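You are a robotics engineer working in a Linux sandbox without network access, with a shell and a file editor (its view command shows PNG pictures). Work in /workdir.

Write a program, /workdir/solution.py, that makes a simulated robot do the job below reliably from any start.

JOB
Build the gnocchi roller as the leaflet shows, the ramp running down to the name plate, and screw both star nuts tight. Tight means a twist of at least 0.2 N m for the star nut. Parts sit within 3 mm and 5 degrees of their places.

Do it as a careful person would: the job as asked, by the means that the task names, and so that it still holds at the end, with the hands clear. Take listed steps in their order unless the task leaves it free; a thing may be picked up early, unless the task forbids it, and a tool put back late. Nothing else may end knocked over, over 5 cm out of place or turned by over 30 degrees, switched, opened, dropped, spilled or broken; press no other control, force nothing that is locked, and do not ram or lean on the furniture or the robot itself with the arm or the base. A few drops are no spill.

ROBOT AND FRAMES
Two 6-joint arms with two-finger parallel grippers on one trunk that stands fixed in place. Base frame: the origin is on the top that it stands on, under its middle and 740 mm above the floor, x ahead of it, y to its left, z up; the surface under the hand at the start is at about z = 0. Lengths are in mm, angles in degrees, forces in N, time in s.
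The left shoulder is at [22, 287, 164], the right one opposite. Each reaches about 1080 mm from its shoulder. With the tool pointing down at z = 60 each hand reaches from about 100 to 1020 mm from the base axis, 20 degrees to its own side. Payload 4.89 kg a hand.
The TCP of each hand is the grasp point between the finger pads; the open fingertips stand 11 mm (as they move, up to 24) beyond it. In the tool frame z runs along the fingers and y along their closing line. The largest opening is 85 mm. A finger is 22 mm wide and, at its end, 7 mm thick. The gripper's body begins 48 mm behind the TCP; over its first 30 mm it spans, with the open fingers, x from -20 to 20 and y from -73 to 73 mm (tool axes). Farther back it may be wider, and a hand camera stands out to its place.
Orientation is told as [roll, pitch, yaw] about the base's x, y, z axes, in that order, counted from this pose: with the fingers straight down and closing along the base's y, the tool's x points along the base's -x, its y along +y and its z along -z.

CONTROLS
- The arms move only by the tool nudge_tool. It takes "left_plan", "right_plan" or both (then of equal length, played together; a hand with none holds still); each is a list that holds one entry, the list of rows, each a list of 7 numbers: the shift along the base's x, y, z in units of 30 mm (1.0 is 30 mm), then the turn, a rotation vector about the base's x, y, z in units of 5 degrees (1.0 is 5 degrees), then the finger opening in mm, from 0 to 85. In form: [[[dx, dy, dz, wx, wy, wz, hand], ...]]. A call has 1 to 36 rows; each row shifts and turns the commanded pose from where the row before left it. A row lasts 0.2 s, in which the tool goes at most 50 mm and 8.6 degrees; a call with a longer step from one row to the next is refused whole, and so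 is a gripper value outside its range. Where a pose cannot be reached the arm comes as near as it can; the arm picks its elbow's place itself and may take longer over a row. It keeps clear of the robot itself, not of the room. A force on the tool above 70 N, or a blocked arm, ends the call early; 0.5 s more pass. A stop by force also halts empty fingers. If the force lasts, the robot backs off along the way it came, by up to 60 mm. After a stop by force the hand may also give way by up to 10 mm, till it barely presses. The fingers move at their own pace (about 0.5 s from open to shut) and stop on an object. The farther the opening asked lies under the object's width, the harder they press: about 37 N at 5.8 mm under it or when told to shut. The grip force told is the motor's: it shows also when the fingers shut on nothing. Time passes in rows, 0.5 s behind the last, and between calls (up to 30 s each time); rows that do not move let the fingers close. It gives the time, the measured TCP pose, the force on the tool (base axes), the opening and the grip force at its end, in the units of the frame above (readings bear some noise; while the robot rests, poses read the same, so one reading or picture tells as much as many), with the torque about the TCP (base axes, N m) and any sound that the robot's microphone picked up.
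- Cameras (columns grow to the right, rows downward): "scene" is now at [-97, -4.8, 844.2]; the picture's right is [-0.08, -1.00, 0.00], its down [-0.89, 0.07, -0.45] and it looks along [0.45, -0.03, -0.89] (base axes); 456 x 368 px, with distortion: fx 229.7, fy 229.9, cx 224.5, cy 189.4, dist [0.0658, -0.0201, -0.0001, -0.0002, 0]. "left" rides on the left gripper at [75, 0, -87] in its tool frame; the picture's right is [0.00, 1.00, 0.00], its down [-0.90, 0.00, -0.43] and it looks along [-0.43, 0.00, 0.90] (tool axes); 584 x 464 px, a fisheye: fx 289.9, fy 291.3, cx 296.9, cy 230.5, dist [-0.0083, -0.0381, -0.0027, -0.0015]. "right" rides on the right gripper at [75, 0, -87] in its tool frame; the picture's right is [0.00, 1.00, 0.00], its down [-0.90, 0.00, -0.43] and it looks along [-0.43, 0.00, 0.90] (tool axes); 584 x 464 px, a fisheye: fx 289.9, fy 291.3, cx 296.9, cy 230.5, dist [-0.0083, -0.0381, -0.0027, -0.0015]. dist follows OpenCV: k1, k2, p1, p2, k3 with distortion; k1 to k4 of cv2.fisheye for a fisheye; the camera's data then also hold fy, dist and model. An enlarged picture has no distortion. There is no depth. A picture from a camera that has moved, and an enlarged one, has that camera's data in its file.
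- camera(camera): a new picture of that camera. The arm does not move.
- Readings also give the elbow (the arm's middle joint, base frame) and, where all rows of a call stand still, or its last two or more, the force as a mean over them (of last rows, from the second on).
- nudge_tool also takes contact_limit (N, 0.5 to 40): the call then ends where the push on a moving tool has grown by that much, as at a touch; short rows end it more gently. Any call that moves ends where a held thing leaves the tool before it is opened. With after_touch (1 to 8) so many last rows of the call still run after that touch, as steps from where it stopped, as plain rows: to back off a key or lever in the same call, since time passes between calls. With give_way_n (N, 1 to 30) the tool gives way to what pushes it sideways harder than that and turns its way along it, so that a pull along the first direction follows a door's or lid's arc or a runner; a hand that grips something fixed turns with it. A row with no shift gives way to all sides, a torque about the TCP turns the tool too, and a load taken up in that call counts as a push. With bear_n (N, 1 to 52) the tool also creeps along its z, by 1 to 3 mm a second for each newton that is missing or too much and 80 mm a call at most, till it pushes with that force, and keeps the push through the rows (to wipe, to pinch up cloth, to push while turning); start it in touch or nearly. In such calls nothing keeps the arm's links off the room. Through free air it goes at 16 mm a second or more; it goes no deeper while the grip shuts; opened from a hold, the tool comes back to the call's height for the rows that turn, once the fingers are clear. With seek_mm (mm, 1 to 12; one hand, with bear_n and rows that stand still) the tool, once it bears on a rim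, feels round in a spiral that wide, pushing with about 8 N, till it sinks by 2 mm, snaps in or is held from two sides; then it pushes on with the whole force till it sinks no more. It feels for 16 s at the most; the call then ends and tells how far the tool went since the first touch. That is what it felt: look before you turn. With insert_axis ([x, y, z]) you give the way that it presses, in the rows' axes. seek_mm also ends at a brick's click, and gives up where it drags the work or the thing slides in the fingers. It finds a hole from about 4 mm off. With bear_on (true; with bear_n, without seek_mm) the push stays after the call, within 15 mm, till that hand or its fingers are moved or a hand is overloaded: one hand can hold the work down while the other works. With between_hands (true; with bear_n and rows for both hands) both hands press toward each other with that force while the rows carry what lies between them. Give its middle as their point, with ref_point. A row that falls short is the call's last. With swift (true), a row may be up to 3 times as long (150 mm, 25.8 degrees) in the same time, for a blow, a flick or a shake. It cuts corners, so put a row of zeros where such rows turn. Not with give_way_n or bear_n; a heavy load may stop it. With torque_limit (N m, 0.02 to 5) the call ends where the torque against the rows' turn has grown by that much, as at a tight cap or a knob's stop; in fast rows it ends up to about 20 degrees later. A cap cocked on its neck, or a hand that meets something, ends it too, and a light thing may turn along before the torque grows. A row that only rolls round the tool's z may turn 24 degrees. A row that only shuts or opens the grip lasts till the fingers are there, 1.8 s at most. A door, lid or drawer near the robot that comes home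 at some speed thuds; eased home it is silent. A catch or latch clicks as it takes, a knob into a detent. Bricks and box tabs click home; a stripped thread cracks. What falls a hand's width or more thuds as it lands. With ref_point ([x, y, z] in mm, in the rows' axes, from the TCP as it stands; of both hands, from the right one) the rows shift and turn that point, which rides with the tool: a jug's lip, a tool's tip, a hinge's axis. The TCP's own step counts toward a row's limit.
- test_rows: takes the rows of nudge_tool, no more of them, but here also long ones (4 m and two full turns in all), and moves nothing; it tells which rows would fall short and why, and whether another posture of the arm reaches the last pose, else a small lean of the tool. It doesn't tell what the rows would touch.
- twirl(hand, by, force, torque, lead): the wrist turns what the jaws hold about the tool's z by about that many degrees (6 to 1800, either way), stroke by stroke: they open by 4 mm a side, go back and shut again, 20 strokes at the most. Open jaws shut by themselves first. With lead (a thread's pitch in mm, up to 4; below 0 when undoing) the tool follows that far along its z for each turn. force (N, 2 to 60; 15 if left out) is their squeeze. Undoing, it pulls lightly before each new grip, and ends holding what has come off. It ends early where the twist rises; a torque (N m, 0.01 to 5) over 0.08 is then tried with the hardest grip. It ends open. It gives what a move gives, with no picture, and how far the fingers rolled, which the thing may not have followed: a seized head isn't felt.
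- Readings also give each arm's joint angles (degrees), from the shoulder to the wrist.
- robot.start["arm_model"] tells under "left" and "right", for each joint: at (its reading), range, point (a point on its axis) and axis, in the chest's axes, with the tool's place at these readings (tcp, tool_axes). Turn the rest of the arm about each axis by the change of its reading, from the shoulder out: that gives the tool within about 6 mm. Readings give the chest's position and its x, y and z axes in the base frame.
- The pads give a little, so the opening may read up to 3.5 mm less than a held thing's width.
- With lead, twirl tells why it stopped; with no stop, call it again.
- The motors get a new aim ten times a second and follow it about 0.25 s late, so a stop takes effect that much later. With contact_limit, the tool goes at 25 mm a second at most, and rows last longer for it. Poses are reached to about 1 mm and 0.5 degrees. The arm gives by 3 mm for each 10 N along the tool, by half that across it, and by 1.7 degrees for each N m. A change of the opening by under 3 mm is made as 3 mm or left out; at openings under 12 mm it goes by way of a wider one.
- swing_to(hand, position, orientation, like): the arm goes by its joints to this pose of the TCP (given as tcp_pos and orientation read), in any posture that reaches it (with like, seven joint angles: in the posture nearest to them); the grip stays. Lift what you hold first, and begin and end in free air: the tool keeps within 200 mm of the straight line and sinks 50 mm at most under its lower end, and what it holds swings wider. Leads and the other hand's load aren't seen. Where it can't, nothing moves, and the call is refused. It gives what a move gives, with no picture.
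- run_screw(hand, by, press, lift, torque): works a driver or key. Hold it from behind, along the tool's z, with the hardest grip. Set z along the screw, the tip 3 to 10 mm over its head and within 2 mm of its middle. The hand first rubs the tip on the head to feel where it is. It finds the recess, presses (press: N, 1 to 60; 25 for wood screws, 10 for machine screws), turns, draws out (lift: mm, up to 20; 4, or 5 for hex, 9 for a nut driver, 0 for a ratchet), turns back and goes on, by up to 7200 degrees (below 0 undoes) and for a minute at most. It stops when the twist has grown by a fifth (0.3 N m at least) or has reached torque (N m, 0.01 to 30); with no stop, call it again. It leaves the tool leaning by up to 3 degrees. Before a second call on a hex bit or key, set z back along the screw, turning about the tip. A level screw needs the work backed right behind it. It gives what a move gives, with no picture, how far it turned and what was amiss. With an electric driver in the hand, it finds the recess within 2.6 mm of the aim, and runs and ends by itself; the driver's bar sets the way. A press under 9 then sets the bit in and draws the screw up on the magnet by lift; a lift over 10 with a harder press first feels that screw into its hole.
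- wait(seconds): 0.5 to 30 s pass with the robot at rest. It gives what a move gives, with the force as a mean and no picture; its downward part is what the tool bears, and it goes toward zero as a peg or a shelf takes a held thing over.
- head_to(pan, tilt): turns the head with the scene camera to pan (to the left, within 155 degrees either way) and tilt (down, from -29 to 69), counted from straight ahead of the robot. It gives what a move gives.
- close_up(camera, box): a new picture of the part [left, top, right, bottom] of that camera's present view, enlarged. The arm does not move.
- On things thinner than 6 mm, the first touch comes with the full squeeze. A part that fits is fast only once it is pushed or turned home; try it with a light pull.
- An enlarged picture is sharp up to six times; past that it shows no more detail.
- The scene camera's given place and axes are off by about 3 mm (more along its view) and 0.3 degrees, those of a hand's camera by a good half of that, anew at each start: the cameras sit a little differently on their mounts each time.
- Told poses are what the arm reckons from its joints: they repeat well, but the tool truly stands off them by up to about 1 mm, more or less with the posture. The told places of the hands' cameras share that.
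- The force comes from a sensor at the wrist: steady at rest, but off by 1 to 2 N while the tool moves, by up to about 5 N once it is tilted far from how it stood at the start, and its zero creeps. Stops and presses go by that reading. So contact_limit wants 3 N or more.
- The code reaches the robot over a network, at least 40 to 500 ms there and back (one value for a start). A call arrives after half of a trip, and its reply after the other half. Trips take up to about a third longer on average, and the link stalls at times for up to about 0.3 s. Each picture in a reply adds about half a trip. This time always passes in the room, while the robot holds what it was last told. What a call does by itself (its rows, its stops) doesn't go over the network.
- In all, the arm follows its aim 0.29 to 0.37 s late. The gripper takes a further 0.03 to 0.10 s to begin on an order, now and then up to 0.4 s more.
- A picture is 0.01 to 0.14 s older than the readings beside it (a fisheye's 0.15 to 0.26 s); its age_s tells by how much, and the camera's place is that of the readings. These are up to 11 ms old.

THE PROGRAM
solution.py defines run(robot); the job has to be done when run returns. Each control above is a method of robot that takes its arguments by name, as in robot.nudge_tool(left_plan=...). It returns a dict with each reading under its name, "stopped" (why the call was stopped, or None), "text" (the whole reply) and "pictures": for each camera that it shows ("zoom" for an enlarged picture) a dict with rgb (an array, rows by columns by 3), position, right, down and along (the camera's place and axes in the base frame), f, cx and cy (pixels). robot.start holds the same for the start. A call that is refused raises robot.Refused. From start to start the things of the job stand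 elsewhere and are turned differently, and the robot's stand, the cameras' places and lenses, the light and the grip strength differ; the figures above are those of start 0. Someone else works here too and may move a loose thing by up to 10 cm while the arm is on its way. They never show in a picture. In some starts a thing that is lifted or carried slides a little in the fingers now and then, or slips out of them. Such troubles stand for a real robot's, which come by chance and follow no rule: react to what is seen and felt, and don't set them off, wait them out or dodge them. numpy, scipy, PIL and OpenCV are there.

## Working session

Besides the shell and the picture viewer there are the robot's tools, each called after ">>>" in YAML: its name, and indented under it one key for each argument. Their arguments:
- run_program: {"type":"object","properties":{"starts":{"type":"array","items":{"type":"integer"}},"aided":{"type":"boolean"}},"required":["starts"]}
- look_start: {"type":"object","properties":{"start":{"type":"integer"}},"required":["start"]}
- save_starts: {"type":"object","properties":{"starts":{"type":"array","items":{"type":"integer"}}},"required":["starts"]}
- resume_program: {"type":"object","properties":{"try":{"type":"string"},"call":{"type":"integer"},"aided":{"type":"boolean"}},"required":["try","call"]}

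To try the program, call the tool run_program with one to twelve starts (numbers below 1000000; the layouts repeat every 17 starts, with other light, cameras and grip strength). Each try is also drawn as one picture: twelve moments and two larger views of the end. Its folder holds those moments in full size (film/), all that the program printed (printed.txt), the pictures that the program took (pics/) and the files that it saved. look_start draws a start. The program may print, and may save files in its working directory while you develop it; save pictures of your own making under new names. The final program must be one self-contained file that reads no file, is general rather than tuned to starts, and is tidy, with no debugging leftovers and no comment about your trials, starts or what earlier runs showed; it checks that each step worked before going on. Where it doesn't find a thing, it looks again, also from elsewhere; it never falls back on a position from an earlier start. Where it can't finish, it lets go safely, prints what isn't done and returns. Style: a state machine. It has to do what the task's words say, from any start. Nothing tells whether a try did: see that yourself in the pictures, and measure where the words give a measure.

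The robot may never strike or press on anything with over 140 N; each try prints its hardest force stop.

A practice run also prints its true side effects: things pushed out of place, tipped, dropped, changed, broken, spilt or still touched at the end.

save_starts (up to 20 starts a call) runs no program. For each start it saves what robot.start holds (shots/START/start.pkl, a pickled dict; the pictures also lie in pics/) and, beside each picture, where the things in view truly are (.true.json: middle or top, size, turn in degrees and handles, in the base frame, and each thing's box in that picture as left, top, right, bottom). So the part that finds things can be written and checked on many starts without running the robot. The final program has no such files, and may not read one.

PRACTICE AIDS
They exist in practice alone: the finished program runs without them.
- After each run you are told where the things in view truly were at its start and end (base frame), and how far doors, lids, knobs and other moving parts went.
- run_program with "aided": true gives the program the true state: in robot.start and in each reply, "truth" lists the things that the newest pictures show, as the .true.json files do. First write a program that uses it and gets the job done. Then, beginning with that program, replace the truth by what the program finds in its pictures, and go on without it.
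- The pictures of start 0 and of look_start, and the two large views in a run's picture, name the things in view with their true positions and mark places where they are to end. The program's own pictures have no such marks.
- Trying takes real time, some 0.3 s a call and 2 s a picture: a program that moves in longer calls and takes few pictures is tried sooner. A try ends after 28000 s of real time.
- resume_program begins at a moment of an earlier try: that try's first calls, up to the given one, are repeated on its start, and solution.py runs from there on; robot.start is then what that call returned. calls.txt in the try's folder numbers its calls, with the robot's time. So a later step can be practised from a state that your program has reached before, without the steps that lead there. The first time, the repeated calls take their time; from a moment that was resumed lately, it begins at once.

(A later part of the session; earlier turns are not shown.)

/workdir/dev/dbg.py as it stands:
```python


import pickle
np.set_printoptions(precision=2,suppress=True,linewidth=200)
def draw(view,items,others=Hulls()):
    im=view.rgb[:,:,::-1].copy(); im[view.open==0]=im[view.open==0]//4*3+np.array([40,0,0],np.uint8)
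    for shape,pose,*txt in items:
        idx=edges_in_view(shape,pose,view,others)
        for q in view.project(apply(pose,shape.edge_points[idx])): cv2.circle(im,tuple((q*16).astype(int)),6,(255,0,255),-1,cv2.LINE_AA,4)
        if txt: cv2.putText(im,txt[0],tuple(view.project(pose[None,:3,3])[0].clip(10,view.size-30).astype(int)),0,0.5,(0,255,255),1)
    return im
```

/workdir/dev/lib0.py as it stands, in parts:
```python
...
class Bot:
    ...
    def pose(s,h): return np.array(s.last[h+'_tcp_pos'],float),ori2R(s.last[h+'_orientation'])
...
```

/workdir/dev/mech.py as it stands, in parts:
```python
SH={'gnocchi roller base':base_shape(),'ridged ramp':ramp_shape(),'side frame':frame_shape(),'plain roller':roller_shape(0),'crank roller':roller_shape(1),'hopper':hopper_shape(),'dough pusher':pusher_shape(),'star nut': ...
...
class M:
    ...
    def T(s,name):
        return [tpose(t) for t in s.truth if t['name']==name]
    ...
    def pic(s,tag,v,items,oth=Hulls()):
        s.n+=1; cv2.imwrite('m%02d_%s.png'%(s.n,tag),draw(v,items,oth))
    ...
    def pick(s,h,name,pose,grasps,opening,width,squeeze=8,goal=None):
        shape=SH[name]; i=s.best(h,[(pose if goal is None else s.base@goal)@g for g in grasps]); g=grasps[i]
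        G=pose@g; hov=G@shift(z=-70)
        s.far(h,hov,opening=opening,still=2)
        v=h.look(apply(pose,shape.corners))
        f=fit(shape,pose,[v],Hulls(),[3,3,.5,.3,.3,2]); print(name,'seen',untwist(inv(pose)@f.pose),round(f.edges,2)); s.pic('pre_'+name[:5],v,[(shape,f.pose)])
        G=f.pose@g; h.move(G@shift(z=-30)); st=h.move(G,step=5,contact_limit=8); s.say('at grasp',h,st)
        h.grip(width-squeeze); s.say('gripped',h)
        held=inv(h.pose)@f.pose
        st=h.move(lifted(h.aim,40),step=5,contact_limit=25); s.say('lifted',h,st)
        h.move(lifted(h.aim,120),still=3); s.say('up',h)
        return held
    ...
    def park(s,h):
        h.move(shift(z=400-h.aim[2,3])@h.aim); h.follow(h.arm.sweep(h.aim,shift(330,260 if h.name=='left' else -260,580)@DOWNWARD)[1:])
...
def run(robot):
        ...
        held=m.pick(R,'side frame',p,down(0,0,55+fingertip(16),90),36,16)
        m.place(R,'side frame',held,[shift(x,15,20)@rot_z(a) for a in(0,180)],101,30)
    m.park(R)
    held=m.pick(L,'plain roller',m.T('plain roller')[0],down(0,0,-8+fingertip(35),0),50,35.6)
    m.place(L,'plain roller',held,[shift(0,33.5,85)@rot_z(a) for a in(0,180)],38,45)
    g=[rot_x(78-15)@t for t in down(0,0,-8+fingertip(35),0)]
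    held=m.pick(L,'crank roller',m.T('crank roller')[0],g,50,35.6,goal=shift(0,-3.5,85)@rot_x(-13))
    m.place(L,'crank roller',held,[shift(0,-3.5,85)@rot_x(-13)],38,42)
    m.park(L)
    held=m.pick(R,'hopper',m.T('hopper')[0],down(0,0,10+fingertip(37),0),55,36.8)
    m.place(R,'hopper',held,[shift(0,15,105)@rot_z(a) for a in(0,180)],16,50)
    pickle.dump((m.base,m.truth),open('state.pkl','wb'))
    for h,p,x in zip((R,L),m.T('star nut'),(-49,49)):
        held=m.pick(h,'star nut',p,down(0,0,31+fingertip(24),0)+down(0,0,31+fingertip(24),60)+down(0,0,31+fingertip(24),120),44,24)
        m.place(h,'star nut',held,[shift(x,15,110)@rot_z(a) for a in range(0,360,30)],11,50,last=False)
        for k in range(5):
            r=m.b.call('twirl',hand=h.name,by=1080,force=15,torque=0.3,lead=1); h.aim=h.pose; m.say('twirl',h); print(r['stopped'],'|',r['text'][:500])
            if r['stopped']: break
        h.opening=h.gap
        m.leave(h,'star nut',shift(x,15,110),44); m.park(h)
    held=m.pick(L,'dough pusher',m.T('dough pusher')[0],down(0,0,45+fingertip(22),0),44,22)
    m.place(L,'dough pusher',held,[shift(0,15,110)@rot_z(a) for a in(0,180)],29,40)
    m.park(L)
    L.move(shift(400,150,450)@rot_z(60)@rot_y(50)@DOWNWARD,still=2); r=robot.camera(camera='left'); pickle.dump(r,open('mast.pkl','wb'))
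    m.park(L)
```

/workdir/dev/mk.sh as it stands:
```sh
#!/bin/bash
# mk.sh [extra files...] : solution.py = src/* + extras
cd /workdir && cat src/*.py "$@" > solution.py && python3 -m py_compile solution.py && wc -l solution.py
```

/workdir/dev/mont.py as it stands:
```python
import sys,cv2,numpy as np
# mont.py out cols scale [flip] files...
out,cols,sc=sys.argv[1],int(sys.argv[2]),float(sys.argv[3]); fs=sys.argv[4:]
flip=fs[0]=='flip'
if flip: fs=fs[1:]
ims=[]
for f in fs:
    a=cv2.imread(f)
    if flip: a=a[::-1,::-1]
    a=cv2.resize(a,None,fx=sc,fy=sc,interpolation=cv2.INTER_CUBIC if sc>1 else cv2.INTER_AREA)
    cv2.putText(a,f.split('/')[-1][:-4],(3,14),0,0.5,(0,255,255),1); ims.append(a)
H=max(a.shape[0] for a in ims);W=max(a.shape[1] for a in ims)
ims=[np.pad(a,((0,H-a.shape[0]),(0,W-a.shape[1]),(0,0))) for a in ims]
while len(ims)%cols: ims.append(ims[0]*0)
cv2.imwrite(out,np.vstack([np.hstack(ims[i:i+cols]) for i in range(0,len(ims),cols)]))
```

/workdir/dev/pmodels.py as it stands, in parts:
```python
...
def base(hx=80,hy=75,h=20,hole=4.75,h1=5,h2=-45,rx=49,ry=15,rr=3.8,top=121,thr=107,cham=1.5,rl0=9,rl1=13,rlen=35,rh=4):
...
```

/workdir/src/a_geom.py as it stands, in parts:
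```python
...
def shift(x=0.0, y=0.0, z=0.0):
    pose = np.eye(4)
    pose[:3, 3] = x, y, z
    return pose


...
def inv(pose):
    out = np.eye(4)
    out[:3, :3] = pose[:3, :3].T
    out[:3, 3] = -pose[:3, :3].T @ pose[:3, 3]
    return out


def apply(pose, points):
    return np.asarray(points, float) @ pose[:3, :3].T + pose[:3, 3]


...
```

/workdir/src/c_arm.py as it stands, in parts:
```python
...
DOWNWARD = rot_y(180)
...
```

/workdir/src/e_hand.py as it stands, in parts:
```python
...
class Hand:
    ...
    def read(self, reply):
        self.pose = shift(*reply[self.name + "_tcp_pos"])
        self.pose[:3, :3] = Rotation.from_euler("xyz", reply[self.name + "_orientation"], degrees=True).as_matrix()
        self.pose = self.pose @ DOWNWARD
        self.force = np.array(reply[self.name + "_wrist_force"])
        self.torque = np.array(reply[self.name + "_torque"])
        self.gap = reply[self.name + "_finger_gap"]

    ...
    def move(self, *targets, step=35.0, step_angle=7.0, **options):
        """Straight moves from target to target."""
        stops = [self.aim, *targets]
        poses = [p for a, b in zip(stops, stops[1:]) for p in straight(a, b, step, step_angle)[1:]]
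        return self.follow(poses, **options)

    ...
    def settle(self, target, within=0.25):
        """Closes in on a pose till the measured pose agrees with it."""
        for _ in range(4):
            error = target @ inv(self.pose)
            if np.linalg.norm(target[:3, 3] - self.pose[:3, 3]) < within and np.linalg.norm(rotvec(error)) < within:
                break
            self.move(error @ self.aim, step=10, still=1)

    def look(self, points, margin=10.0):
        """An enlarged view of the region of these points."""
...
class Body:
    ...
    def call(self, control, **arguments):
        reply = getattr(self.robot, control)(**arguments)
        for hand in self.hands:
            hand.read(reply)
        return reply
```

>>> run_program:
  starts: [9]
  aided: true

```text
start 9: the program ran to its end; ended at 420 s after 195 calls; force stops 0; side effects: noqui hopper on the floor; noqui nut0 on the floor; picture: runs/009_start9/film.png
truly, at the start (base frame, mm): gnocchi roller base middle [325.0, 0.0, 61.0], turned 135.0 degrees; ridged ramp middle [438.0, -170.0, 28.0], turned -45.0 degrees; side frame middle [534.0, -279.0, 59.0], turned 135.0 degrees; side frame middle [484.0, -230.0, 59.0], turned 135.0 degrees; plain roller middle [130.0, 116.0, 34.0], turned -148.0 degrees; crank roller middle [110.0, 213.0, 30.0], turned -148.0 degrees; hopper middle [624.0, -107.0, 33.0], turned -154.0 degrees; dough pusher middle [184.0, 69.0, 30.0], turned 3.0 degrees; star nut middle [535.0, -61.0, 37.0], turned 135.0 degrees; star nut middle [158.0, 306.0, 37.0], turned 122.0 degrees; gnocchi roller leaflet middle [155.0, -237.0, 133.0], turned 130.0 degrees; side frame board middle [530.0, -177.0, 19.0], turned 135.0 degrees
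truly, at the end (base frame, mm): gnocchi roller base middle [325.0, 0.0, 61.0], turned 135.0 degrees; ridged ramp middle [339.0, 15.0, 32.0], turned 135.0 degrees; side frame middle [349.0, -44.0, 63.0], turned 135.0 degrees; side frame middle [280.0, 25.0, 63.0], turned 135.0 degrees; plain roller middle [303.0, -24.0, 85.0], turned 135.0 degrees; crank roller middle [312.0, 22.0, 67.0], turned 135.0 degrees; hopper middle [689.0, 694.0, -717.0], turned -149.0 degrees; dough pusher middle [304.0, -22.0, 120.0], turned -45.0 degrees; star nut middle [158.0, 306.0, 37.0], turned 122.0 degrees
 0.48  0.15 -0.23  0.09] 0.38 60
 base [ 0.74 -2.06 -1.5  -0.29 -0.17  0.12] 0.75 560
settled left pos [279.   23.2 359.9] aim- [ -1.45  -1.87 179.36   0.49   0.1   -0.14] F [0.4 0.4 1. ] T [-0.05  0.08  0.02] gap 16.4 
down left pos [279.2  23.1 342.9] aim- [ -1.24  -1.94 179.36   0.49   0.1   -0.14] F [0.1 0.8 0.1] T [-0.1   0.02  0.01] gap 16.4 
 above goal [-0.29  1.8  -3.04  0.19 -0.06 -0.16]
twirl left pos [279.2  23.2 342.9] aim- [0. 0. 0. 0. 0. 0.] F [0.2 0.6 0.6] T [-0.07  0.04  0.02] gap 0.0 
the jaws are shut, and hold nothing | time: 360.6
left_tcp_pos: [279.2, 23.2, 342.9]
left_orientation: [0.8, 0.4, -45.0]
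left_wrist_force: [0.2, 0.6, 0.6]
left_mean force: [0.1, 0.71, 0.53]
left_torque: [-0.07, 0.04, 0.02]
left_finger_gap: 0.0
left_gripper_force: 24.9
left_joint angles: [44.4, -7.6, 0.0, 97.6, 89.6, 90.8, -0.6]
left_elbow: [15.0, 454.0, 585.0]
right_tcp_pos: [329.7, -260.1, 580.0]
right_orientation: [0.2, 0.1, 0.0]
right_wrist_force: [0.9, -0.2, -0.3]
right_mean force: [0.67, -0.15, -0.35]
right_torque: [0.03, 0.14,
released left pos [279.2  23.2 342.9] aim- [0. 0. 0. 0. 0. 0.] F [-0.1  0.6  0.4] T [-0.07 -0.02  0.02] gap 44.0 
 done [-0.25  2.67  0.06  0.95  0.56  0.41] 0.29
dough pusher seen [-1.36  1.61 -0.79 -0.04 -0.26  0.2 ] 0.9
at grasp left pos [181.1  70.3  68.5] aim- [-1.16  0.21  0.12 -0.06  0.34  0.  ] F [-0.6  0.5  0.4] T [-0.06 -0.08  0.01] gap 44.0 
gripped left pos [181.1  70.3  68.6] aim- [-1.16  0.21  0.22  0.04  0.34  0.1 ] F [-0.2  0.3  1. ] T [-0.01  0.    0.01] gap 24.0 
lifted left pos [181.8  70.7 108.3] aim- [-0.44 -0.15 -0.09 -0.06  0.34  0.1 ] F [0.3 0.6 0.7] T [-0.07  0.05  0.  ] gap 24.0 
up left pos [180.8  70.8 227.9] aim- [-1.44 -0.31 -0.48 -0.06  0.34  0.  ] F [ 0.5  0.  -0.8] T [0.01 0.06 0.01] gap 24.0 
hover left pos [313.3  -8.9 222.4] aim- [-0.63  0.5   2.99  0.07  0.53  0.08] F [1.5 1.6 8.5] T [ 0.07 -0.05  0.02] gap 24.0 
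 held [-1.66  0.18  0.68  0.28  0.84 -1.  ] 0.8 143
 base [ 1.81 -1.37 -0.67 -0.26 -0.17  0.1 ] 0.8 481
settled left pos [311.5  -7.8 212.4] aim- [-0.84  1.29  0.59  0.18  0.19  0.21] F [0.2 0.5 0.6] T [-0.06  0.03  0.01] gap 23.6 
down left pos [311.7  -7.6 176.6] aim- [-0.86  1.02 -0.22  0.18  0.09  0.21] F [-0.5  0.4 -0.3] T [-0.04 -0.07  0.02] gap 23.6 
 above goal [-0.07  0.18 -3.31  0.1   0.11  0.21]
released left pos [311.7  -7.7 176.6] aim- [-0.78  1.09 -0.22  0.17  0.09 -0.29] F [-0.1  0.4  0.9] T [-0.04 -0.03  0.02] gap 40.0 
 done [ 1.84  0.26  1.37 -0.96 -2.91 -1.43] 0.41
```

```bash
cd /workdir && grep -v '^left_\|^right_\|^chest\|^head' runs/009_start9/printed.txt | cut -c1-200 | grep -v '^up\|^lifted\|^at grasp' | head -75; rm -f view/a.png; python3 dev/mont.py view/a.png 4 0.75 runs/009_start9/m0[678]*.png runs/009_start9/m1[24689]*.png runs/009_start9/m2[0-3]*.png
```

```text
ridged ramp seen [ 1.18  1.13 -1.05 -0.05 -0.02  0.  ] 0.81
gripped right pos [ 443.3 -165.7   45.2] aim- [-0.63  0.46 -0.09 -0.02  0.15 -0.  ] F [ 0.2 -1.4 -0.6] T [0.18 0.04 0.01] gap 54.0 
hover right pos [336.7  10.7  73.2] aim- [ 1.47  0.23 -1.56 -0.08 -0.15 -0.4 ] F [ 0.8 -0.3 -1.5] T [0.05 0.11 0.02] gap 54.0 
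 held [ 1.22  0.34  6.41 -0.29 -4.64  0.05] 0.88 295
 base [ 0.86  0.84 -1.54  0.   -0.03 -0.05] 0.81 922
settled right pos [335.9  11.3  70.5] aim- [ 1.94 -0.13 -1.09  0.02 -0.38 -0.26] F [ 0.4 -0.6 -0.6] T [ 0.11  0.05 -0.01] gap 54.0 
down right pos [336.   11.4  55.7] aim- [0. 0. 0. 0. 0. 0.] F [-0.3 -1.1  0.4] T [0.15 0.   0.01] gap 54.0 stopped in row 7 (right hand): the force on the tool changed by as much as was asked; the com
 above goal [ 0.35 -0.45  0.17  0.21 -0.18 -0.01]
released right pos [335.9  11.4  55.7] aim- [-0.07 -0.07 -0.   -0.4   0.4  -0.  ] F [ 0.7 -1.  -0.2] T [0.14 0.1  0.  ] gap 62.4 
 done [0.07 0.19 0.4  0.17 0.15 0.  ] 0.88
side frame seen [ 0.88  1.31 -0.71 -0.05 -0.02 -0.04] 0.93
gripped right pos [ 532.4 -279.7   94.9] aim- [-0.24  0.21 -0.39 -0.32  0.35  0.04] F [ 0.4 -1.2  1.4] T [0.11 0.21 0.01] gap 15.9 
hover right pos [347.3 -45.8 210.9] aim- [-0.5  -0.23 -0.14 -0.41  0.26  0.01] F [ 0.6 -0.5 -2.1] T [0.07 0.09 0.02] gap 15.9 
 held [ 0.    0.16 -0.12 -0.13  0.21  0.07] 0.92 187
 base [ 0.72  1.26 -1.38 -0.08 -0.04 -0.16] 0.69 771
settled right pos [347.6 -46.6 202. ] aim- [-0.58  0.5   0.01 -0.33  0.5   0.18] F [ 0.7  0.2 -2.2] T [-0.04  0.11  0.01] gap 15.9 
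down right pos [348.1 -45.9  99.3] aim- [0. 0. 0. 0. 0. 0.] F [ 1.3 -0.9 -2.2] T [0.12 0.21 0.02] gap 15.9 stopped in row 36 (right hand): the force on the tool changed by as much as was asked; the co
 above goal [-0.09 -1.15  1.24 -0.36 -0.02  0.04]
released right pos [347.3 -46.6  99.2] aim- [-1.06 -0.07 -0.08  0.    0.    0.  ] F [ 0.4 -1.1  0. ] T [0.16 0.07 0.02] gap 29.6 
 done [ 0.13 -0.73  0.82  0.05  0.11 -0.08] 0.87
side frame seen [ 0.99  0.59 -0.65 -0.06 -0.06  0.  ] 0.94
gripped right pos [ 481.9 -230.8   96. ] aim- [-1.38 -0.    0.65 -0.06 -0.26 -0.  ] F [ 0.8 -1.6  0.7] T [0.17 0.06 0.01] gap 15.9 
hover right pos [275.8  22.3 212.5] aim- [-1.38 -0.86  0.21  0.02 -0.02  0.16] F [-0.1 -0.5 -1.8] T [ 0.07 -0.02  0.01] gap 15.9 
 held [ 1.49 -0.14 -1.13 -0.27  0.52  0.25] 0.52 110
 base [ 0.54  0.86 -1.91 -0.3  -0.12 -0.13] 0.7 508
settled right pos [278.6  23.9 201.7] aim- [-1.04 -0.67 -0.26 -0.16 -0.06 -0.32] F [ 0.  -2.8 -2.4] T [-0.08  0.07  0.02] gap 15.9 
down right pos [278.3  22.7 106.6] aim- [0. 0. 0. 0. 0. 0.] F [ 0.7 -1.6 -2.5] T [0.1  0.15 0.03] gap 15.9 stopped in row 34 (right hand): the force on the tool changed by as much as was asked; the co
 above goal [-0.41  0.59  8.96 -0.14 -0.01 -0.12]
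released right pos [278.1  23.9 106.6] aim- [ 0.71 -0.99 -0.01  0.    0.    0.  ] F [ 0.7 -0.6 -0.1] T [0.07 0.11 0.02] gap 29.6 
 done [ 0.5  -0.6   1.25  0.33  0.12 -0.05] 0.87
plain roller seen [ 1.01 -1.94  0.07 -0.02  0.02  0.39] 0.76
gripped left pos [129.  116.1  49.1] aim- [ 0.21  1.32 -0.24 -0.12 -0.12  0.11] F [0.1 0.8 0.6] T [-0.12  0.    0.02] gap 35.2 
hover left pos [300.4 -26.9 148.6] aim- [ 1.83  0.23  0.17  0.13 -0.06  0.12] F [ 0.6  0.9 -1.5] T [-0.13  0.09  0.04] gap 35.2 
 held [ 0.38 -0.51  0.01  0.18 -0.41 -0.13] 0.78 215
 base [ 1.74 -1.66 -0.94 -0.27 -0.29  0.19] 0.79 418
settled left pos [301.5 -22.9 140.5] aim- [ 1.25 -0.17  0.33 -0.05 -0.13 -0.16] F [ 0.2  0.8 -0.9] T [-0.12  0.02  0.02] gap 35.2 
down left pos [301.8 -23.2 100.8] aim- [0. 0. 0. 0. 0. 0.] F [ 1.1 -0.1 -1. ] T [-0.03  0.14  0.02] gap 35.2 stopped in row 15 (left hand): the force on the tool changed by as much as was asked; the c
 above goal [-0.47 -0.3   1.37  0.02 -0.17  0.33]
released left pos [301.6 -23.1 100.9] aim- [-0.21  0.07  0.1   0.    0.1   0.  ] F [0.8 0.2 0. ] T [-0.04  0.12  0.03] gap 45.2 
 done [-0.35 -0.38  0.65  1.16  0.04  0.2 ] 0.76
crank roller seen [ 1.8  -0.56 -1.58  0.01 -0.47  0.13] 0.71
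gripped left pos [141.  208.4  49.9] aim- [ 0.13  0.38  1.39 -0.09  0.05 -0.28] F [ 0.6 -2.1  3.1] T [-0.11 -0.02  0.02] gap 35.2 
hover left pos [336.6  12.8 146.3] aim- [ 0.33  0.5   0.44  0.02 -0.01 -0.07] F [-0.6 -0.1 -2.1] T [ 0.03 -0.16  0.  ] gap 35.2 
 held [-1.14  0.38  0.25  0.25  0.37  0.02] 0.81 438
 base [ 1.79 -1.56 -1.08 -0.37 -0.28  0.12] 0.89 551
settled left pos [334.9  13.9 137.1] aim- [ 0.53  0.8   0.24 -0.09 -0.03 -0.14] F [ 0.  -0.2 -2.6] T [-0.01 -0.07 -0.05] gap 35.2 
down left pos [335.4  13.3  95.3] aim- [0. 0. 0. 0. 0. 0.] F [-0.4  0.6 -0.5] T [-0.1   0.   -0.02] gap 35.2 stopped in row 15 (left hand): the force on the tool changed by as much as was asked; the c
 above goal [-0.33  0.35 -0.51  0.43 -0.11  0.11]
released left pos [335.4  13.2  95.3] aim- [ 0.07  0.05 -0.05  0.4  -0.26  0.31] F [-0.4  0.6 -0.9] T [-0.1  -0.05  0.05] gap 42.4 
 done [ 0.18 -0.16  0.    1.93  0.15  0.35] 0.7
hopper seen [ 1.75 -0.83 -0.54 -0.26 -0.15 -0.45] 0.91
gripped right pos [ 623.  -104.7   47.2] aim- [ 1.77 -1.83 -1.3   0.04 -0.25  0.15] F [0.  0.3 0.2] T [-0.07  0.    0.04] gap 36.9 
hover right pos [317.   -7.  161.8] aim- [-1.34 -1.89 -2.29 -0.22 -0.17  0.22] F [ 0.6 -0.1 -0.9] T [0.01 0.07 0.04] gap 36.9 
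 held [ 0.19 -0.87 -0.02 -0.1   0.01 -0.71] 0.57 336
 base [ 1.06 -1.22 -1.65 -0.33 -0.18 -0.05] 0.88 260
settled right pos [317.9  -9.  154.4] aim- [-1.18 -2.32 -1.83 -0.31 -0.39  0.34] F [-0.3 -0.6 -1.2] T [ 0.08 -0.06  0.03] gap 36.9 
down right pos [317.8  -8.7 151.9] aim- [0. 0. 0. 0. 0. 0.] F [0.5 0.1 0.6] T [-0.05  0.02  0.04] gap 36.9 stopped in row 4 (right hand): the force on the tool changed by as much as was asked; the com
 above goal [ 0.27 -0.63 16.42  0.17  0.02  0.31]
released right pos [317.9  -8.8 151.9] aim- [ 0.14 -0.    0.    0.    0.   -0.1 ] F [0.7 0.  0.3] T [0.02 0.08 0.03] gap 50.4 
 done [-0.67 -2.36 -0.18 -7.06 -0.94 -0.47] 0.35
star nut seen [ 1.31  0.48  0.57  0.04  0.12 -0.1 ] 0.79
gripped right pos [532.9 -61.3  72. ] aim- [-1.01  0.76  0.25  0.12 -0.22 -0.3 ] F [ 0.5 -0.4  0.2] T [0.02 0.08 0.04] gap 26.4 
hover right pos [348.6 -47.  186.8] aim- [-0.74  0.74 -0.22  0.1  -0.21 -0.25] F [-0.1 -1.  -0.3] T [ 0.13 -0.01  0.03] gap 26.4 
 held [ 0.55  0.14  0.52  0.   -0.58 -0.12] 0.89 109
 base [ 1.08  0.31 -1.24 -0.34 -0.19 -0.02] 0.55 320
settled right pos [349.  -45.8 181.6] aim- [ 2.3   0.53 11.15  0.02  0.94 -0.22] F [ 1.1  1.4 26. ] T [ 0.26 -0.1   0.01] gap 26.4 
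down right pos [349.2 -45.9 172.9] aim- [0. 0. 0. 0. 0. 0.] F [ 0.  -0.9  1.8] T [0.11 0.06 0.04] gap 26.4 stopped in row 6 (right hand): the force on the tool changed by as much as was asked; the com
 above goal [-1.1  -1.34  7.96 -0.17  0.24 -0.07]
twirl right pos [348.5 -45.7 170.4] aim- [0. 0. 0. 0. 0. 0.] F [ 0.3 -0.7 -0.2] T [0.09 0.07 0.01] gap 0.0 
the grip shut on nothing | time: 317.0
released right pos [348.5 -45.7 170.4] aim- [0. 0. 0. 0. 0. 0.] F [ 0.2 -0.5 -0.3] T [0.07 0.05 0.03] gap 44.0 
 done [-2.32  1.51 -0.33 -0.1   0.99  0.24] 0.28
star nut seen [ 0.51 -0.18 -0.    0.    0.    0.06] 0.04
gripped left pos [157.1 306.4 252.4] aim- [ -0.16  -1.16 181.22   0.4    0.2   -0.06] F [0.  0.4 0.6] T [-0.04  0.    0.03] gap 16.4 
hover left pos [276.8  22.6 549.1] aim- [  0.9   -2.17 180.35   0.16   0.4   -0.22] F [ 0.4 -0.7  1. ] T [ 0.11  0.06 -0.01] gap 16.4 
```

View /workdir/view/a.png

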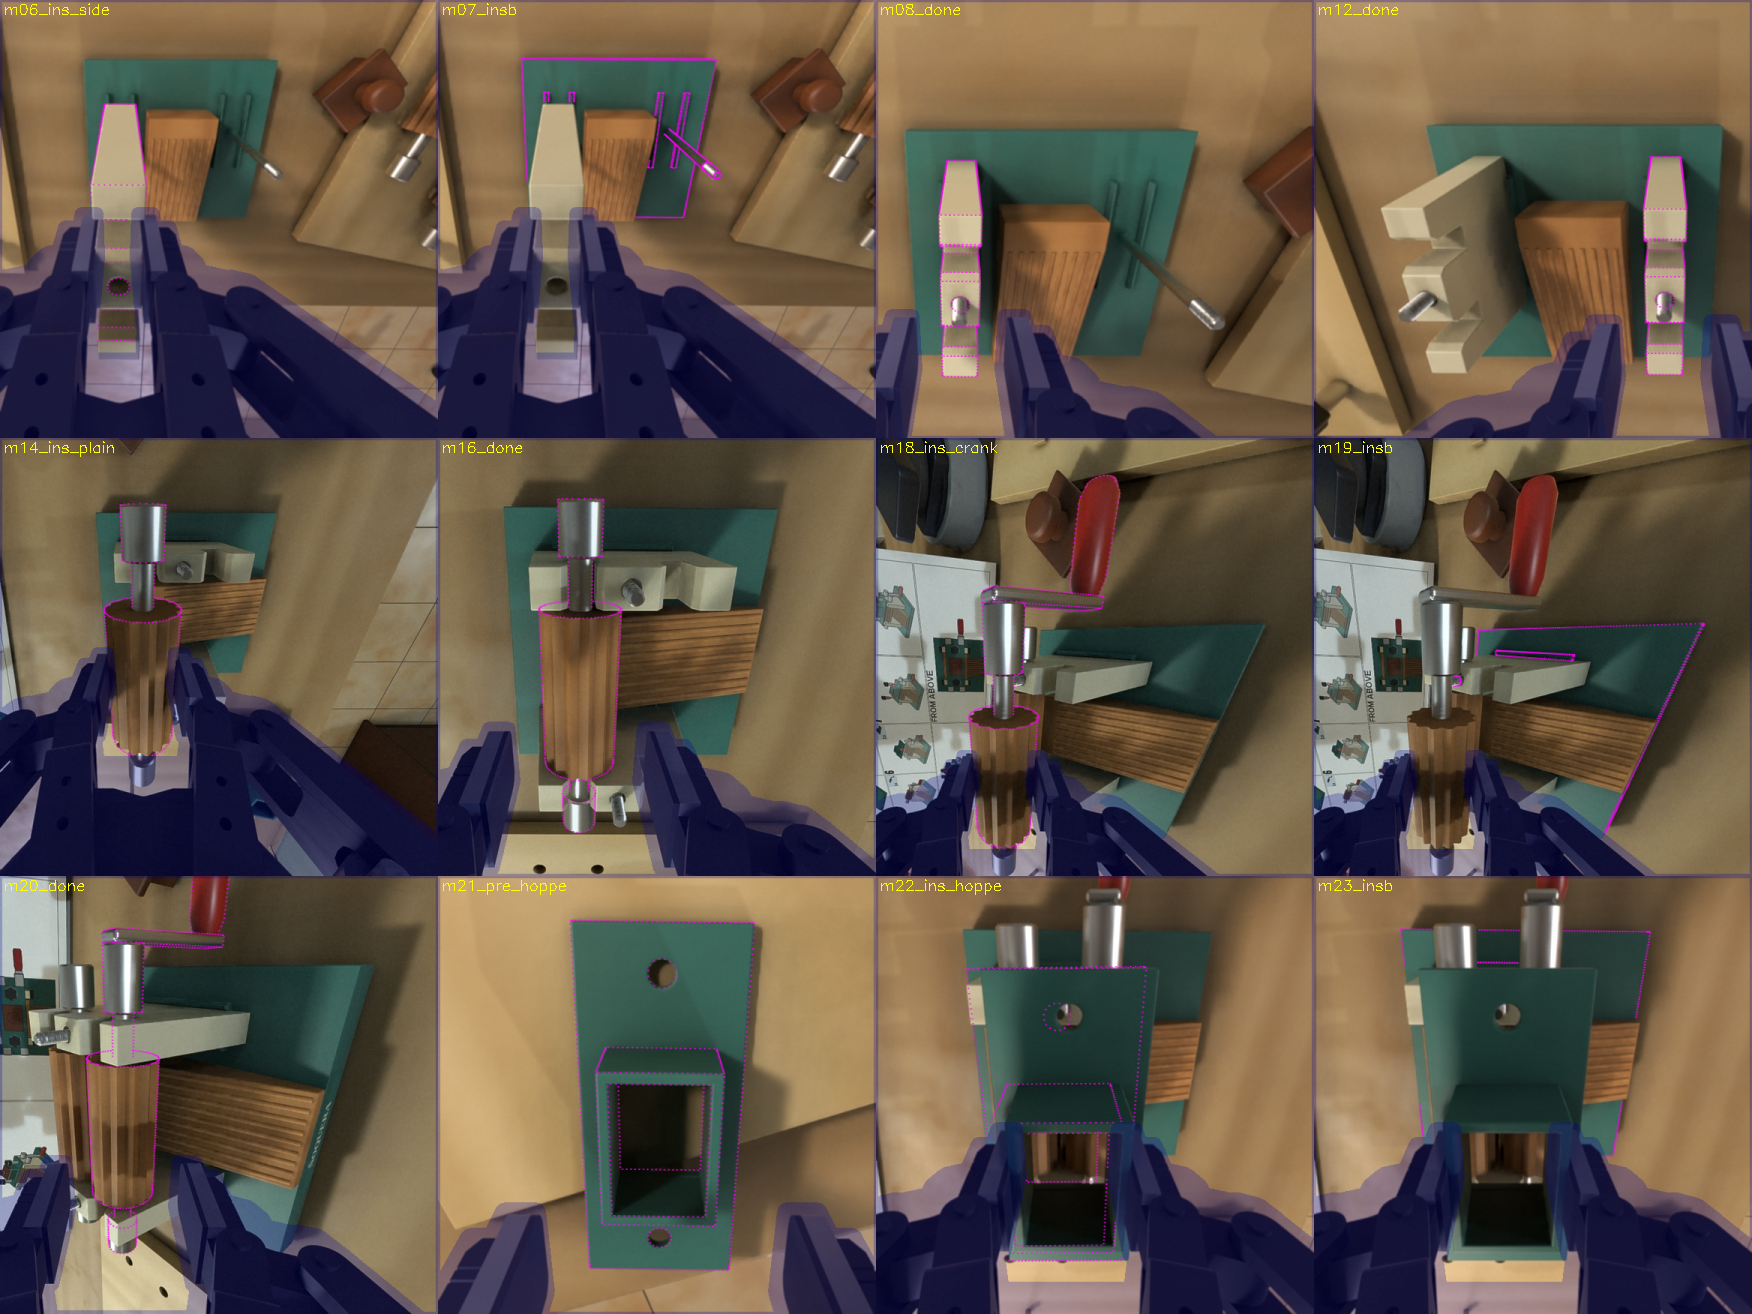

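```bash
cd /workdir && python3 - <<'E'
s=open('dev/mech.py').read()
s=s.replace("held=inv(h.pose)@f.pose\n        st=","held=inv(h.pose)@f.pose; held=shift(y=-apply(held,g[:3,3])[1])@held\n        st=")
s=s.replace("G=f.pose@g; h.move(G@shift(z=-30));","G=f.pose@g; h.move(G@shift(z=-30)); h.settle(G@shift(z=-30),0.4); G=h.aim@shift(z=30);")
s=s.replace("zip((R,L),m.T('star nut')","zip((R,R),m.T('star nut')")
s=s.replace("print(r['stopped'],'|',r['text'][:500])","print(r['stopped'],'|',{k:v for k,v in r.items() if not k.startswith(('left_','right_','chest','head')) and k not in('text','truth','pictures')})")
s=s.replace("            if r['stopped']: break\n","            v=h.look(apply(m.base@shift(x,15,110),SH['star nut'].corners)); m.pic('tw',v,[])\n            if r['stopped']: break\n")
s=s.replace("    m.park(L)\n    L.move(shift(400","    m.park(L)\n    L.move(shift(100,280,300)@DOWNWARD)\n    print(m.b.last['text'][:700]); L.aim=L.pose; m.park(L)\n    L.move(shift(400")
open('dev/mech.py','w').write(s)
s=open('src/e_hand.py').read()
s=s.replace("        reply = getattr(self.robot, control)(**arguments)\n","        reply = self.last = getattr(self.robot, control)(**arguments)\n")
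open('src/e_hand.py','w').write(s)
E
dev/mk.sh dev/dbg.py dev/mech.py
```

```text
880 solution.py
```

>>> run_program:
  starts: [9]
  aided: true

```text
start 9: the program ran to its end; ended at 615 s after 236 calls; force stops 0; side effects: none; picture: runs/010_start9/film.png
truly, at the start (base frame, mm): gnocchi roller base middle [325.0, 0.0, 61.0], turned 135.0 degrees; ridged ramp middle [438.0, -170.0, 28.0], turned -45.0 degrees; side frame middle [534.0, -279.0, 59.0], turned 135.0 degrees; side frame middle [484.0, -230.0, 59.0], turned 135.0 degrees; plain roller middle [130.0, 116.0, 34.0], turned -148.0 degrees; crank roller middle [110.0, 213.0, 30.0], turned -148.0 degrees; hopper middle [624.0, -107.0, 33.0], turned -154.0 degrees; dough pusher middle [184.0, 69.0, 30.0], turned 3.0 degrees; star nut middle [535.0, -61.0, 37.0], turned 135.0 degrees; star nut middle [158.0, 306.0, 37.0], turned 122.0 degrees; gnocchi roller leaflet middle [155.0, -237.0, 133.0], turned 130.0 degrees; side frame board middle [530.0, -177.0, 19.0], turned 135.0 degrees
truly, at the end (base frame, mm): gnocchi roller base middle [325.0, 0.0, 61.0], turned 135.0 degrees; ridged ramp middle [340.0, 14.0, 32.0], turned 135.0 degrees; side frame middle [349.0, -46.0, 63.0], turned 136.0 degrees; side frame middle [484.0, -229.0, 59.0], turned 133.0 degrees; plain roller middle [298.0, -27.0, 78.0], turned 140.0 degrees; crank roller middle [313.0, 22.0, 58.0], turned 139.0 degrees; hopper middle [314.0, -12.0, 122.0], turned 134.0 degrees; dough pusher middle [314.0, -12.0, 141.0], turned -46.0 degrees; star nut middle [349.0, -46.0, 131.0], turned 135.0 degrees; star nut middle [158.0, 306.0, 37.0], turned 122.0 degrees
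 0. 0. 0. 0.] F [ 0.6 -0.3  0.2] T [0.03 0.1  0.01] gap 0.0 
the jaws are shut, and hold nothing | {'stopped': 'the jaws are shut, and hold nothing', 'time': 541.1, 'fingers rolled': 0.0, 'strokes': 0}
released right pos [280.8  25.4 283.6] aim- [ 0.   0.  -0.1  0.   0.   0. ] F [ 0.4 -0.5  0.2] T [0.04 0.07 0.01] gap 44.0 
 done [ 0.98 -3.54  2.14  0.67 -0.83  0.32] 0.31
dough pusher seen [-1.39  1.7  -0.53 -0.02 -0.24  0.29] 0.92
at grasp left pos [181.6  70.4  68.4] aim- [-0.57  1.65 -0.05  0.21 -0.32  0.04] F [ 0.4 -0.2  0. ] T [0.05 0.06 0.02] gap 42.4 
gripped left pos [181.5  70.5  68.6] aim- [-0.66  1.55  0.15 -0.29  0.08  0.04] F [0.1 0.4 0.6] T [-0.05  0.    0.01] gap 24.0 
lifted left pos [181.5  70.5 108.1] aim- [-0.67  1.55 -0.35 -0.29  0.18  0.04] F [ 0.6  0.8 -1.2] T [-0.09  0.11  0.  ] gap 24.0 
up left pos [181.5  70.5 228.3] aim- [-0.66  1.55 -0.15  0.01 -0.22  0.04] F [ 1.1  0.  -0.9] T [0.03 0.17 0.  ] gap 24.0 
hover left pos [311.3 -14.3 219. ] aim- [ 1.08  1.74 -0.33 -0.34 -0.01  0.12] F [1.3 0.1 0.2] T [0.   0.19 0.01] gap 24.0 
 held [-0.77  0.46 -0.09  0.33  0.38 -0.26] 0.77 137
 base [ 0.97 -0.88 -0.74 -0.18 -0.33 -0.36] 0.77 392
settled left pos [312.7  -9.6 211.1] aim- [ 0.67  1.78 -0.25 -0.47 -0.05  0.07] F [ 1.  -0.4 -0.8] T [0.09 0.15 0.01] gap 24.0 
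down left pos [312.8  -9.5 179.6] aim- [0. 0. 0. 0. 0. 0.] F [0.7 0.3 0.2] T [-0.05  0.1   0.02] gap 24.0 stopped in row 12 (left hand): the force on the tool changed by as much as was asked; the commanded pose now lies on the row's line, as far along as the tool got
 above goal [-0.38 -0.61  0.74 -0.33  0.01 -0.09]
released left pos [312.8  -9.6 179.6] aim- [ 0.07  0.07  0.    0.4  -0.4  -0.  ] F [ 0.3  0.1 -0.5] T [0.01 0.06 0.03] gap 40.0 
 done [ 1.48 -0.23 -2.13 -0.38 -2.13 -0.37] 0.87
time: 602.1
left_tcp_pos: [100.7, 279.7, 299.6]
left_orientation: [0.3, 0.1, 0.0]
left_wrist_force: [0.4, 0.1, -0.1]
left_torque: [0.02, 0.08, 0.03]
left_finger_gap: 40.0
left_gripper_force: 0.0
left_joint angles: [8.6, -63.7, 0.0, 124.7, 60.8, 90.3, 8.6]
left_elbow: [-318.0, 470.0, 351.9]
right_tcp_pos: [330.7, -260.5, 580.0]
right_orientation: [-0.1, -0.1, 0.3]
right_wrist_force: [0.2, -0.1, -0.3]
right_torque: [0.0, 0.07, 0.0]
right_finger_gap: 44.0
right_gripper_force: 0.0
right_joint angles: [5.4, -16.2, 0.0, 66.7, 50.6, 90.1, 5.1]
right_elbow: [-58.8, -423.9, 572.1]
left joints allow a turn about the tool's z of: [180.0, -160.0]
chest position: [0.1, -0.0, 164.0]
chest axes: [[1.0, 0.0
```

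```bash
cd /workdir; grep -v '^left_\|^right_\|^chest\|^head' runs/010_start9/printed.txt | cut -c1-260 | grep -v '^up\|^released' | sed -n '18,27p;46,84p'; rm -f view/a.png; ls runs/010_start9 | tr '\n' ' '; python3 dev/mont.py view/a.png 4 0.7 runs/010_start9/m09*.png runs/010_start9/m2[25-9]*.png runs/010_start9/m3[0-1]*.png
```

```text
 base [ 0.96  1.14 -1.41 -0.06 -0.04 -0.13] 0.71 799
settled right pos [347.9 -46.5 202. ] aim- [-1.18 -1.1  -0.32  0.13 -0.49 -0.34] F [ 0.7 -0.9 -2.2] T [0.12 0.11 0.01] gap 15.9 
down right pos [348.3 -46.6  99.4] aim- [0. 0. 0. 0. 0. 0.] F [-0.1 -0.4 -2.2] T [0.06 0.   0.01] gap 15.9 stopped in row 36 (right hand): the force on the tool changed by as much as was asked; the commanded pose now lies on the row's line, as far along as the
 above goal [-0.29 -0.24  1.19  0.1  -0.25 -0.07]
 done [-0.23  0.11  1.07  0.04  0.09 -0.07] 0.87
side frame seen [ 0.87  0.56 -0.55 -0.03 -0.07 -0.  ] 0.95
at grasp right pos [ 483.4 -229.4   95.2] aim- [-0.41 -0.25 -0.91 -0.05  0.36  0.03] F [ 0.8 -0.8 -0.4] T [0.1  0.13 0.02] gap 35.6 
gripped right pos [ 483.5 -229.5   95.2] aim- [-0.41 -0.11 -0.91 -0.15  0.46  0.03] F [ 1.1 -1.5  0.1] T [0.01 0.13 0.02] gap 15.9 
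lifted right pos [ 483.  -229.4  134.8] aim- [-0.7  -0.52 -1.32 -0.05  0.36  0.03] F [ 0.4 -1.2 -2.7] T [0.17 0.05 0.  ] gap 15.9 
hover right pos [278.6  24.7 211.4] aim- [ 0.18 -0.36  0.04  0.13 -0.13  0.13] F [ 0.5 -0.5  0.4] T [0.06 0.08 0.02] gap 7.6 
at grasp left pos [140.  209.7  49.4] aim- [-0.77  0.42  0.3  -0.06 -0.24  0.14] F [1.3 1.1 0.5] T [-0.16  0.18  0.1 ] gap 50.4 
gripped left pos [140.3 209.4  49.6] aim- [-0.67  0.77  0.6  -0.16 -0.24  0.14] F [ 1.8 -0.5  0.3] T [-0.08  0.08  0.03] gap 35.2 
lifted left pos [139.5 209.7  88.9] aim- [-1.19  0.29 -0.26 -0.06 -0.14  0.17] F [ 1.   0.6 -1. ] T [-0.1   0.09  0.06] gap 35.2 
hover left pos [335.4  11.8 145.4] aim- [ 0.14  1.05 -0.62 -0.07 -0.23  0.08] F [-1.1  0.8 -2.8] T [-0.11 -0.15  0.11] gap 35.2 
 held [-0.63  1.15  0.52  0.62  0.45 -0.29] 0.83 447
 base [ 1.75 -1.34 -1.11 -0.37 -0.2   0.21] 0.76 467
settled left pos [335.5  13.2 137.3] aim- [-0.04  0.91 -1.28  0.15 -0.15  0.36] F [ 0.6  0.  -3. ] T [-0.05  0.02 -0.09] gap 35.2 
down left pos [335.5  13.   94.8] aim- [ 0.12  2.14 -0.41 -0.05 -0.1  -0.  ] F [-0.5 -0.1 -0.4] T [-0.1  -0.11 -0.05] gap 35.2 
 above goal [-0.08 -0.1  -1.3   0.07  0.33  0.06]
 done [-0.01  1.69 -0.82 -2.29 -0.03  1.01] 0.36
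hopper seen [ 1.6  -0.72 -0.55 -0.25 -0.17 -0.42] 0.91
at grasp right pos [ 623.1 -106.3   48.6] aim- [ 0.57 -0.27 -1.52 -0.04 -0.16  0.11] F [ 0.5 -0.4 -0.8] T [0.05 0.08 0.03] gap 55.5 
gripped right pos [ 623.1 -106.3   48.9] aim- [ 0.57 -0.28 -1.22 -0.14 -0.16  0.11] F [ 0.1 -0.5 -0.1] T [0.02 0.05 0.01] gap 36.9 
lifted right pos [ 622.7 -106.4   88.7] aim- [ 0.16 -0.36 -1.42 -0.04 -0.16  0.11] F [-0.2 -0.4 -1.9] T [ 0.06 -0.01  0.01] gap 36.9 
hover right pos [315.   -9.2 164.5] aim- [-0.35 -0.97 -1.24 -0.02  0.14  0.27] F [ 0.7 -0.1 -1.2] T [0.   0.11 0.04] gap 36.9 
 held [-0.47  0.78 -0.27  0.49  0.17  0.14] 0.8 470
 base [ 0.62 -1.12 -1.47 -0.33 -0.09 -0.07] 0.81 293
settled right pos [314.  -10.7 156.2] aim- [-0.38 -0.5  -1.74  0.08  0.06 -0.11] F [ 0.5 -0.3 -1.7] T [0.03 0.08 0.  ] gap 36.9 
down right pos [314.2 -10.9 137.7] aim- [0. 0. 0. 0. 0. 0.] F [-0.1 -0.2  1.6] T [-0.13  0.03  0.01] gap 36.9 stopped in row 8 (right hand): the force on the tool changed by as much as was asked; the commanded pose now lies on the row's line, as far along as t
 above goal [-0.15  0.04  0.59  0.27  0.36 -0.09]
 done [-0.1  -0.08 -4.27  0.18  6.8   0.52] 0.64
star nut seen [1.38 0.75 0.5  0.11 0.1  0.2 ] 0.77
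at grasp right pos [533.8 -61.   71.1] aim- [ 0.16  0.29 -0.48  0.09 -0.26 -0.01] F [ 0.2 -0.1  0.5] T [0.01 0.04 0.04] gap 44.4 
gripped right pos [533.8 -61.   71.2] aim- [ 0.16  0.29 -0.38  0.09 -0.26 -0.01] F [ 0.3 -0.8  0.6] T [0.08 0.04 0.03] gap 26.4 
lifted right pos [534.  -61.1 110.7] aim- [ 0.33  0.43 -0.88  0.09 -0.26 -0.01] F [-0.3 -0.2 -1.1] T [ 0.02 -0.03  0.01] gap 26.4 
hover right pos [348.6 -44.4 186.2] aim- [ 0.06 -0.55 -0.36 -0.13 -0.18  0.18] F [-0.2  0.1 -0.7] T [-0.02  0.    0.03] gap 26.0 
 held [-0.44  0.34  0.46 -0.55 -0.18  0.47] 0.72 83
 base [ 1.09  0.19 -1.07 -0.48 -0.07  0.05] 0.64 350
settled right pos [347.7 -46.3 178.5] aim- [ 0.4   0.91 -0.48 -0.02 -0.48  0.19] F [-0.1 -0.3 -0.2] T [0.04 0.01 0.03] gap 26.0 
down right pos [348.  -46.6 171.3] aim- [0. 0. 0. 0. 0. 0.] F [-0.1 -0.7  0.1] T [0.09 0.02 0.03] gap 26.0 stopped in row 5 (right hand): the force on the tool changed by as much as was asked; the commanded pose now lies on the row's line, as far along as the 
 above goal [-0.89  0.43  6.9   0.25  0.14  0.08]
twirl right pos [349.5 -45.7 167.5] aim- [0. 0. 0. 0. 0. 0.] F [ 0.9 -1.  -0.8] T [0.13 0.13 0.02] gap 39.6 
None | {'stopped': None, 'time': 391.0, 'fingers rolled': 1060.0, 'strokes': 7}
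twirl right pos [348.8 -45.7 164.3] aim- [0. 0. 0. 0. 0. 0.] F [ 0.  -0.5 -0.2] T [0.06 0.   0.01] gap 38.4 
None | {'stopped': None, 'time': 453.5, 'fingers rolled': 900.0, 'strokes': 6}
twirl right pos [348.6 -46.  163.6] aim- [0. 0. 0. 0. 0. 0.] F [ 0.4 -0.3 -0.3] T [0.03 0.04 0.01] gap 38.4 
the twist at the wrist rose to the torque asked for | {'stopped': 'the twist at the wrist rose to the torque asked for', 'time': 487.1, 'fingers rolled': 201.0, 'strokes': 4}
 done [ 0.99  1.1   0.8   1.22 -1.18 -0.01] 0.77
star nut seen [ 0.41  1.81  0.29 -0.14  0.02  0.33] 0.76
calls.txt film film.png m01_pre_ridge.png m02_ins_ridge.png m03_insb.png m04_done.png m05_pre_side .png m06_ins_side .png m07_insb.png m08_done.png m09_pre_side .png m10_ins_side .png m11_insb.png m12_done.png m13_pre_plain.png m14_ins_plain.png m15_insb.png m16_done.png m17_pre_crank.png m18_ins_crank.png m19_insb.png m20_done.png m21_pre_hoppe.png m22_ins_hoppe.png m23_insb.png m24_done.png m25_pre_star .png m26_ins_star .png m27_insb.png m28_tw.png m29_tw.png m30_tw.png m31_done.png m32_pre_star .png m33_ins_star .png m34_insb.png m35_tw.png m36_done.png m37_pre_dough.png m38_ins_dough.png m39_insb.png m40_done.png mast.pkl pics printed.txt solution.py state.pkl 
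```

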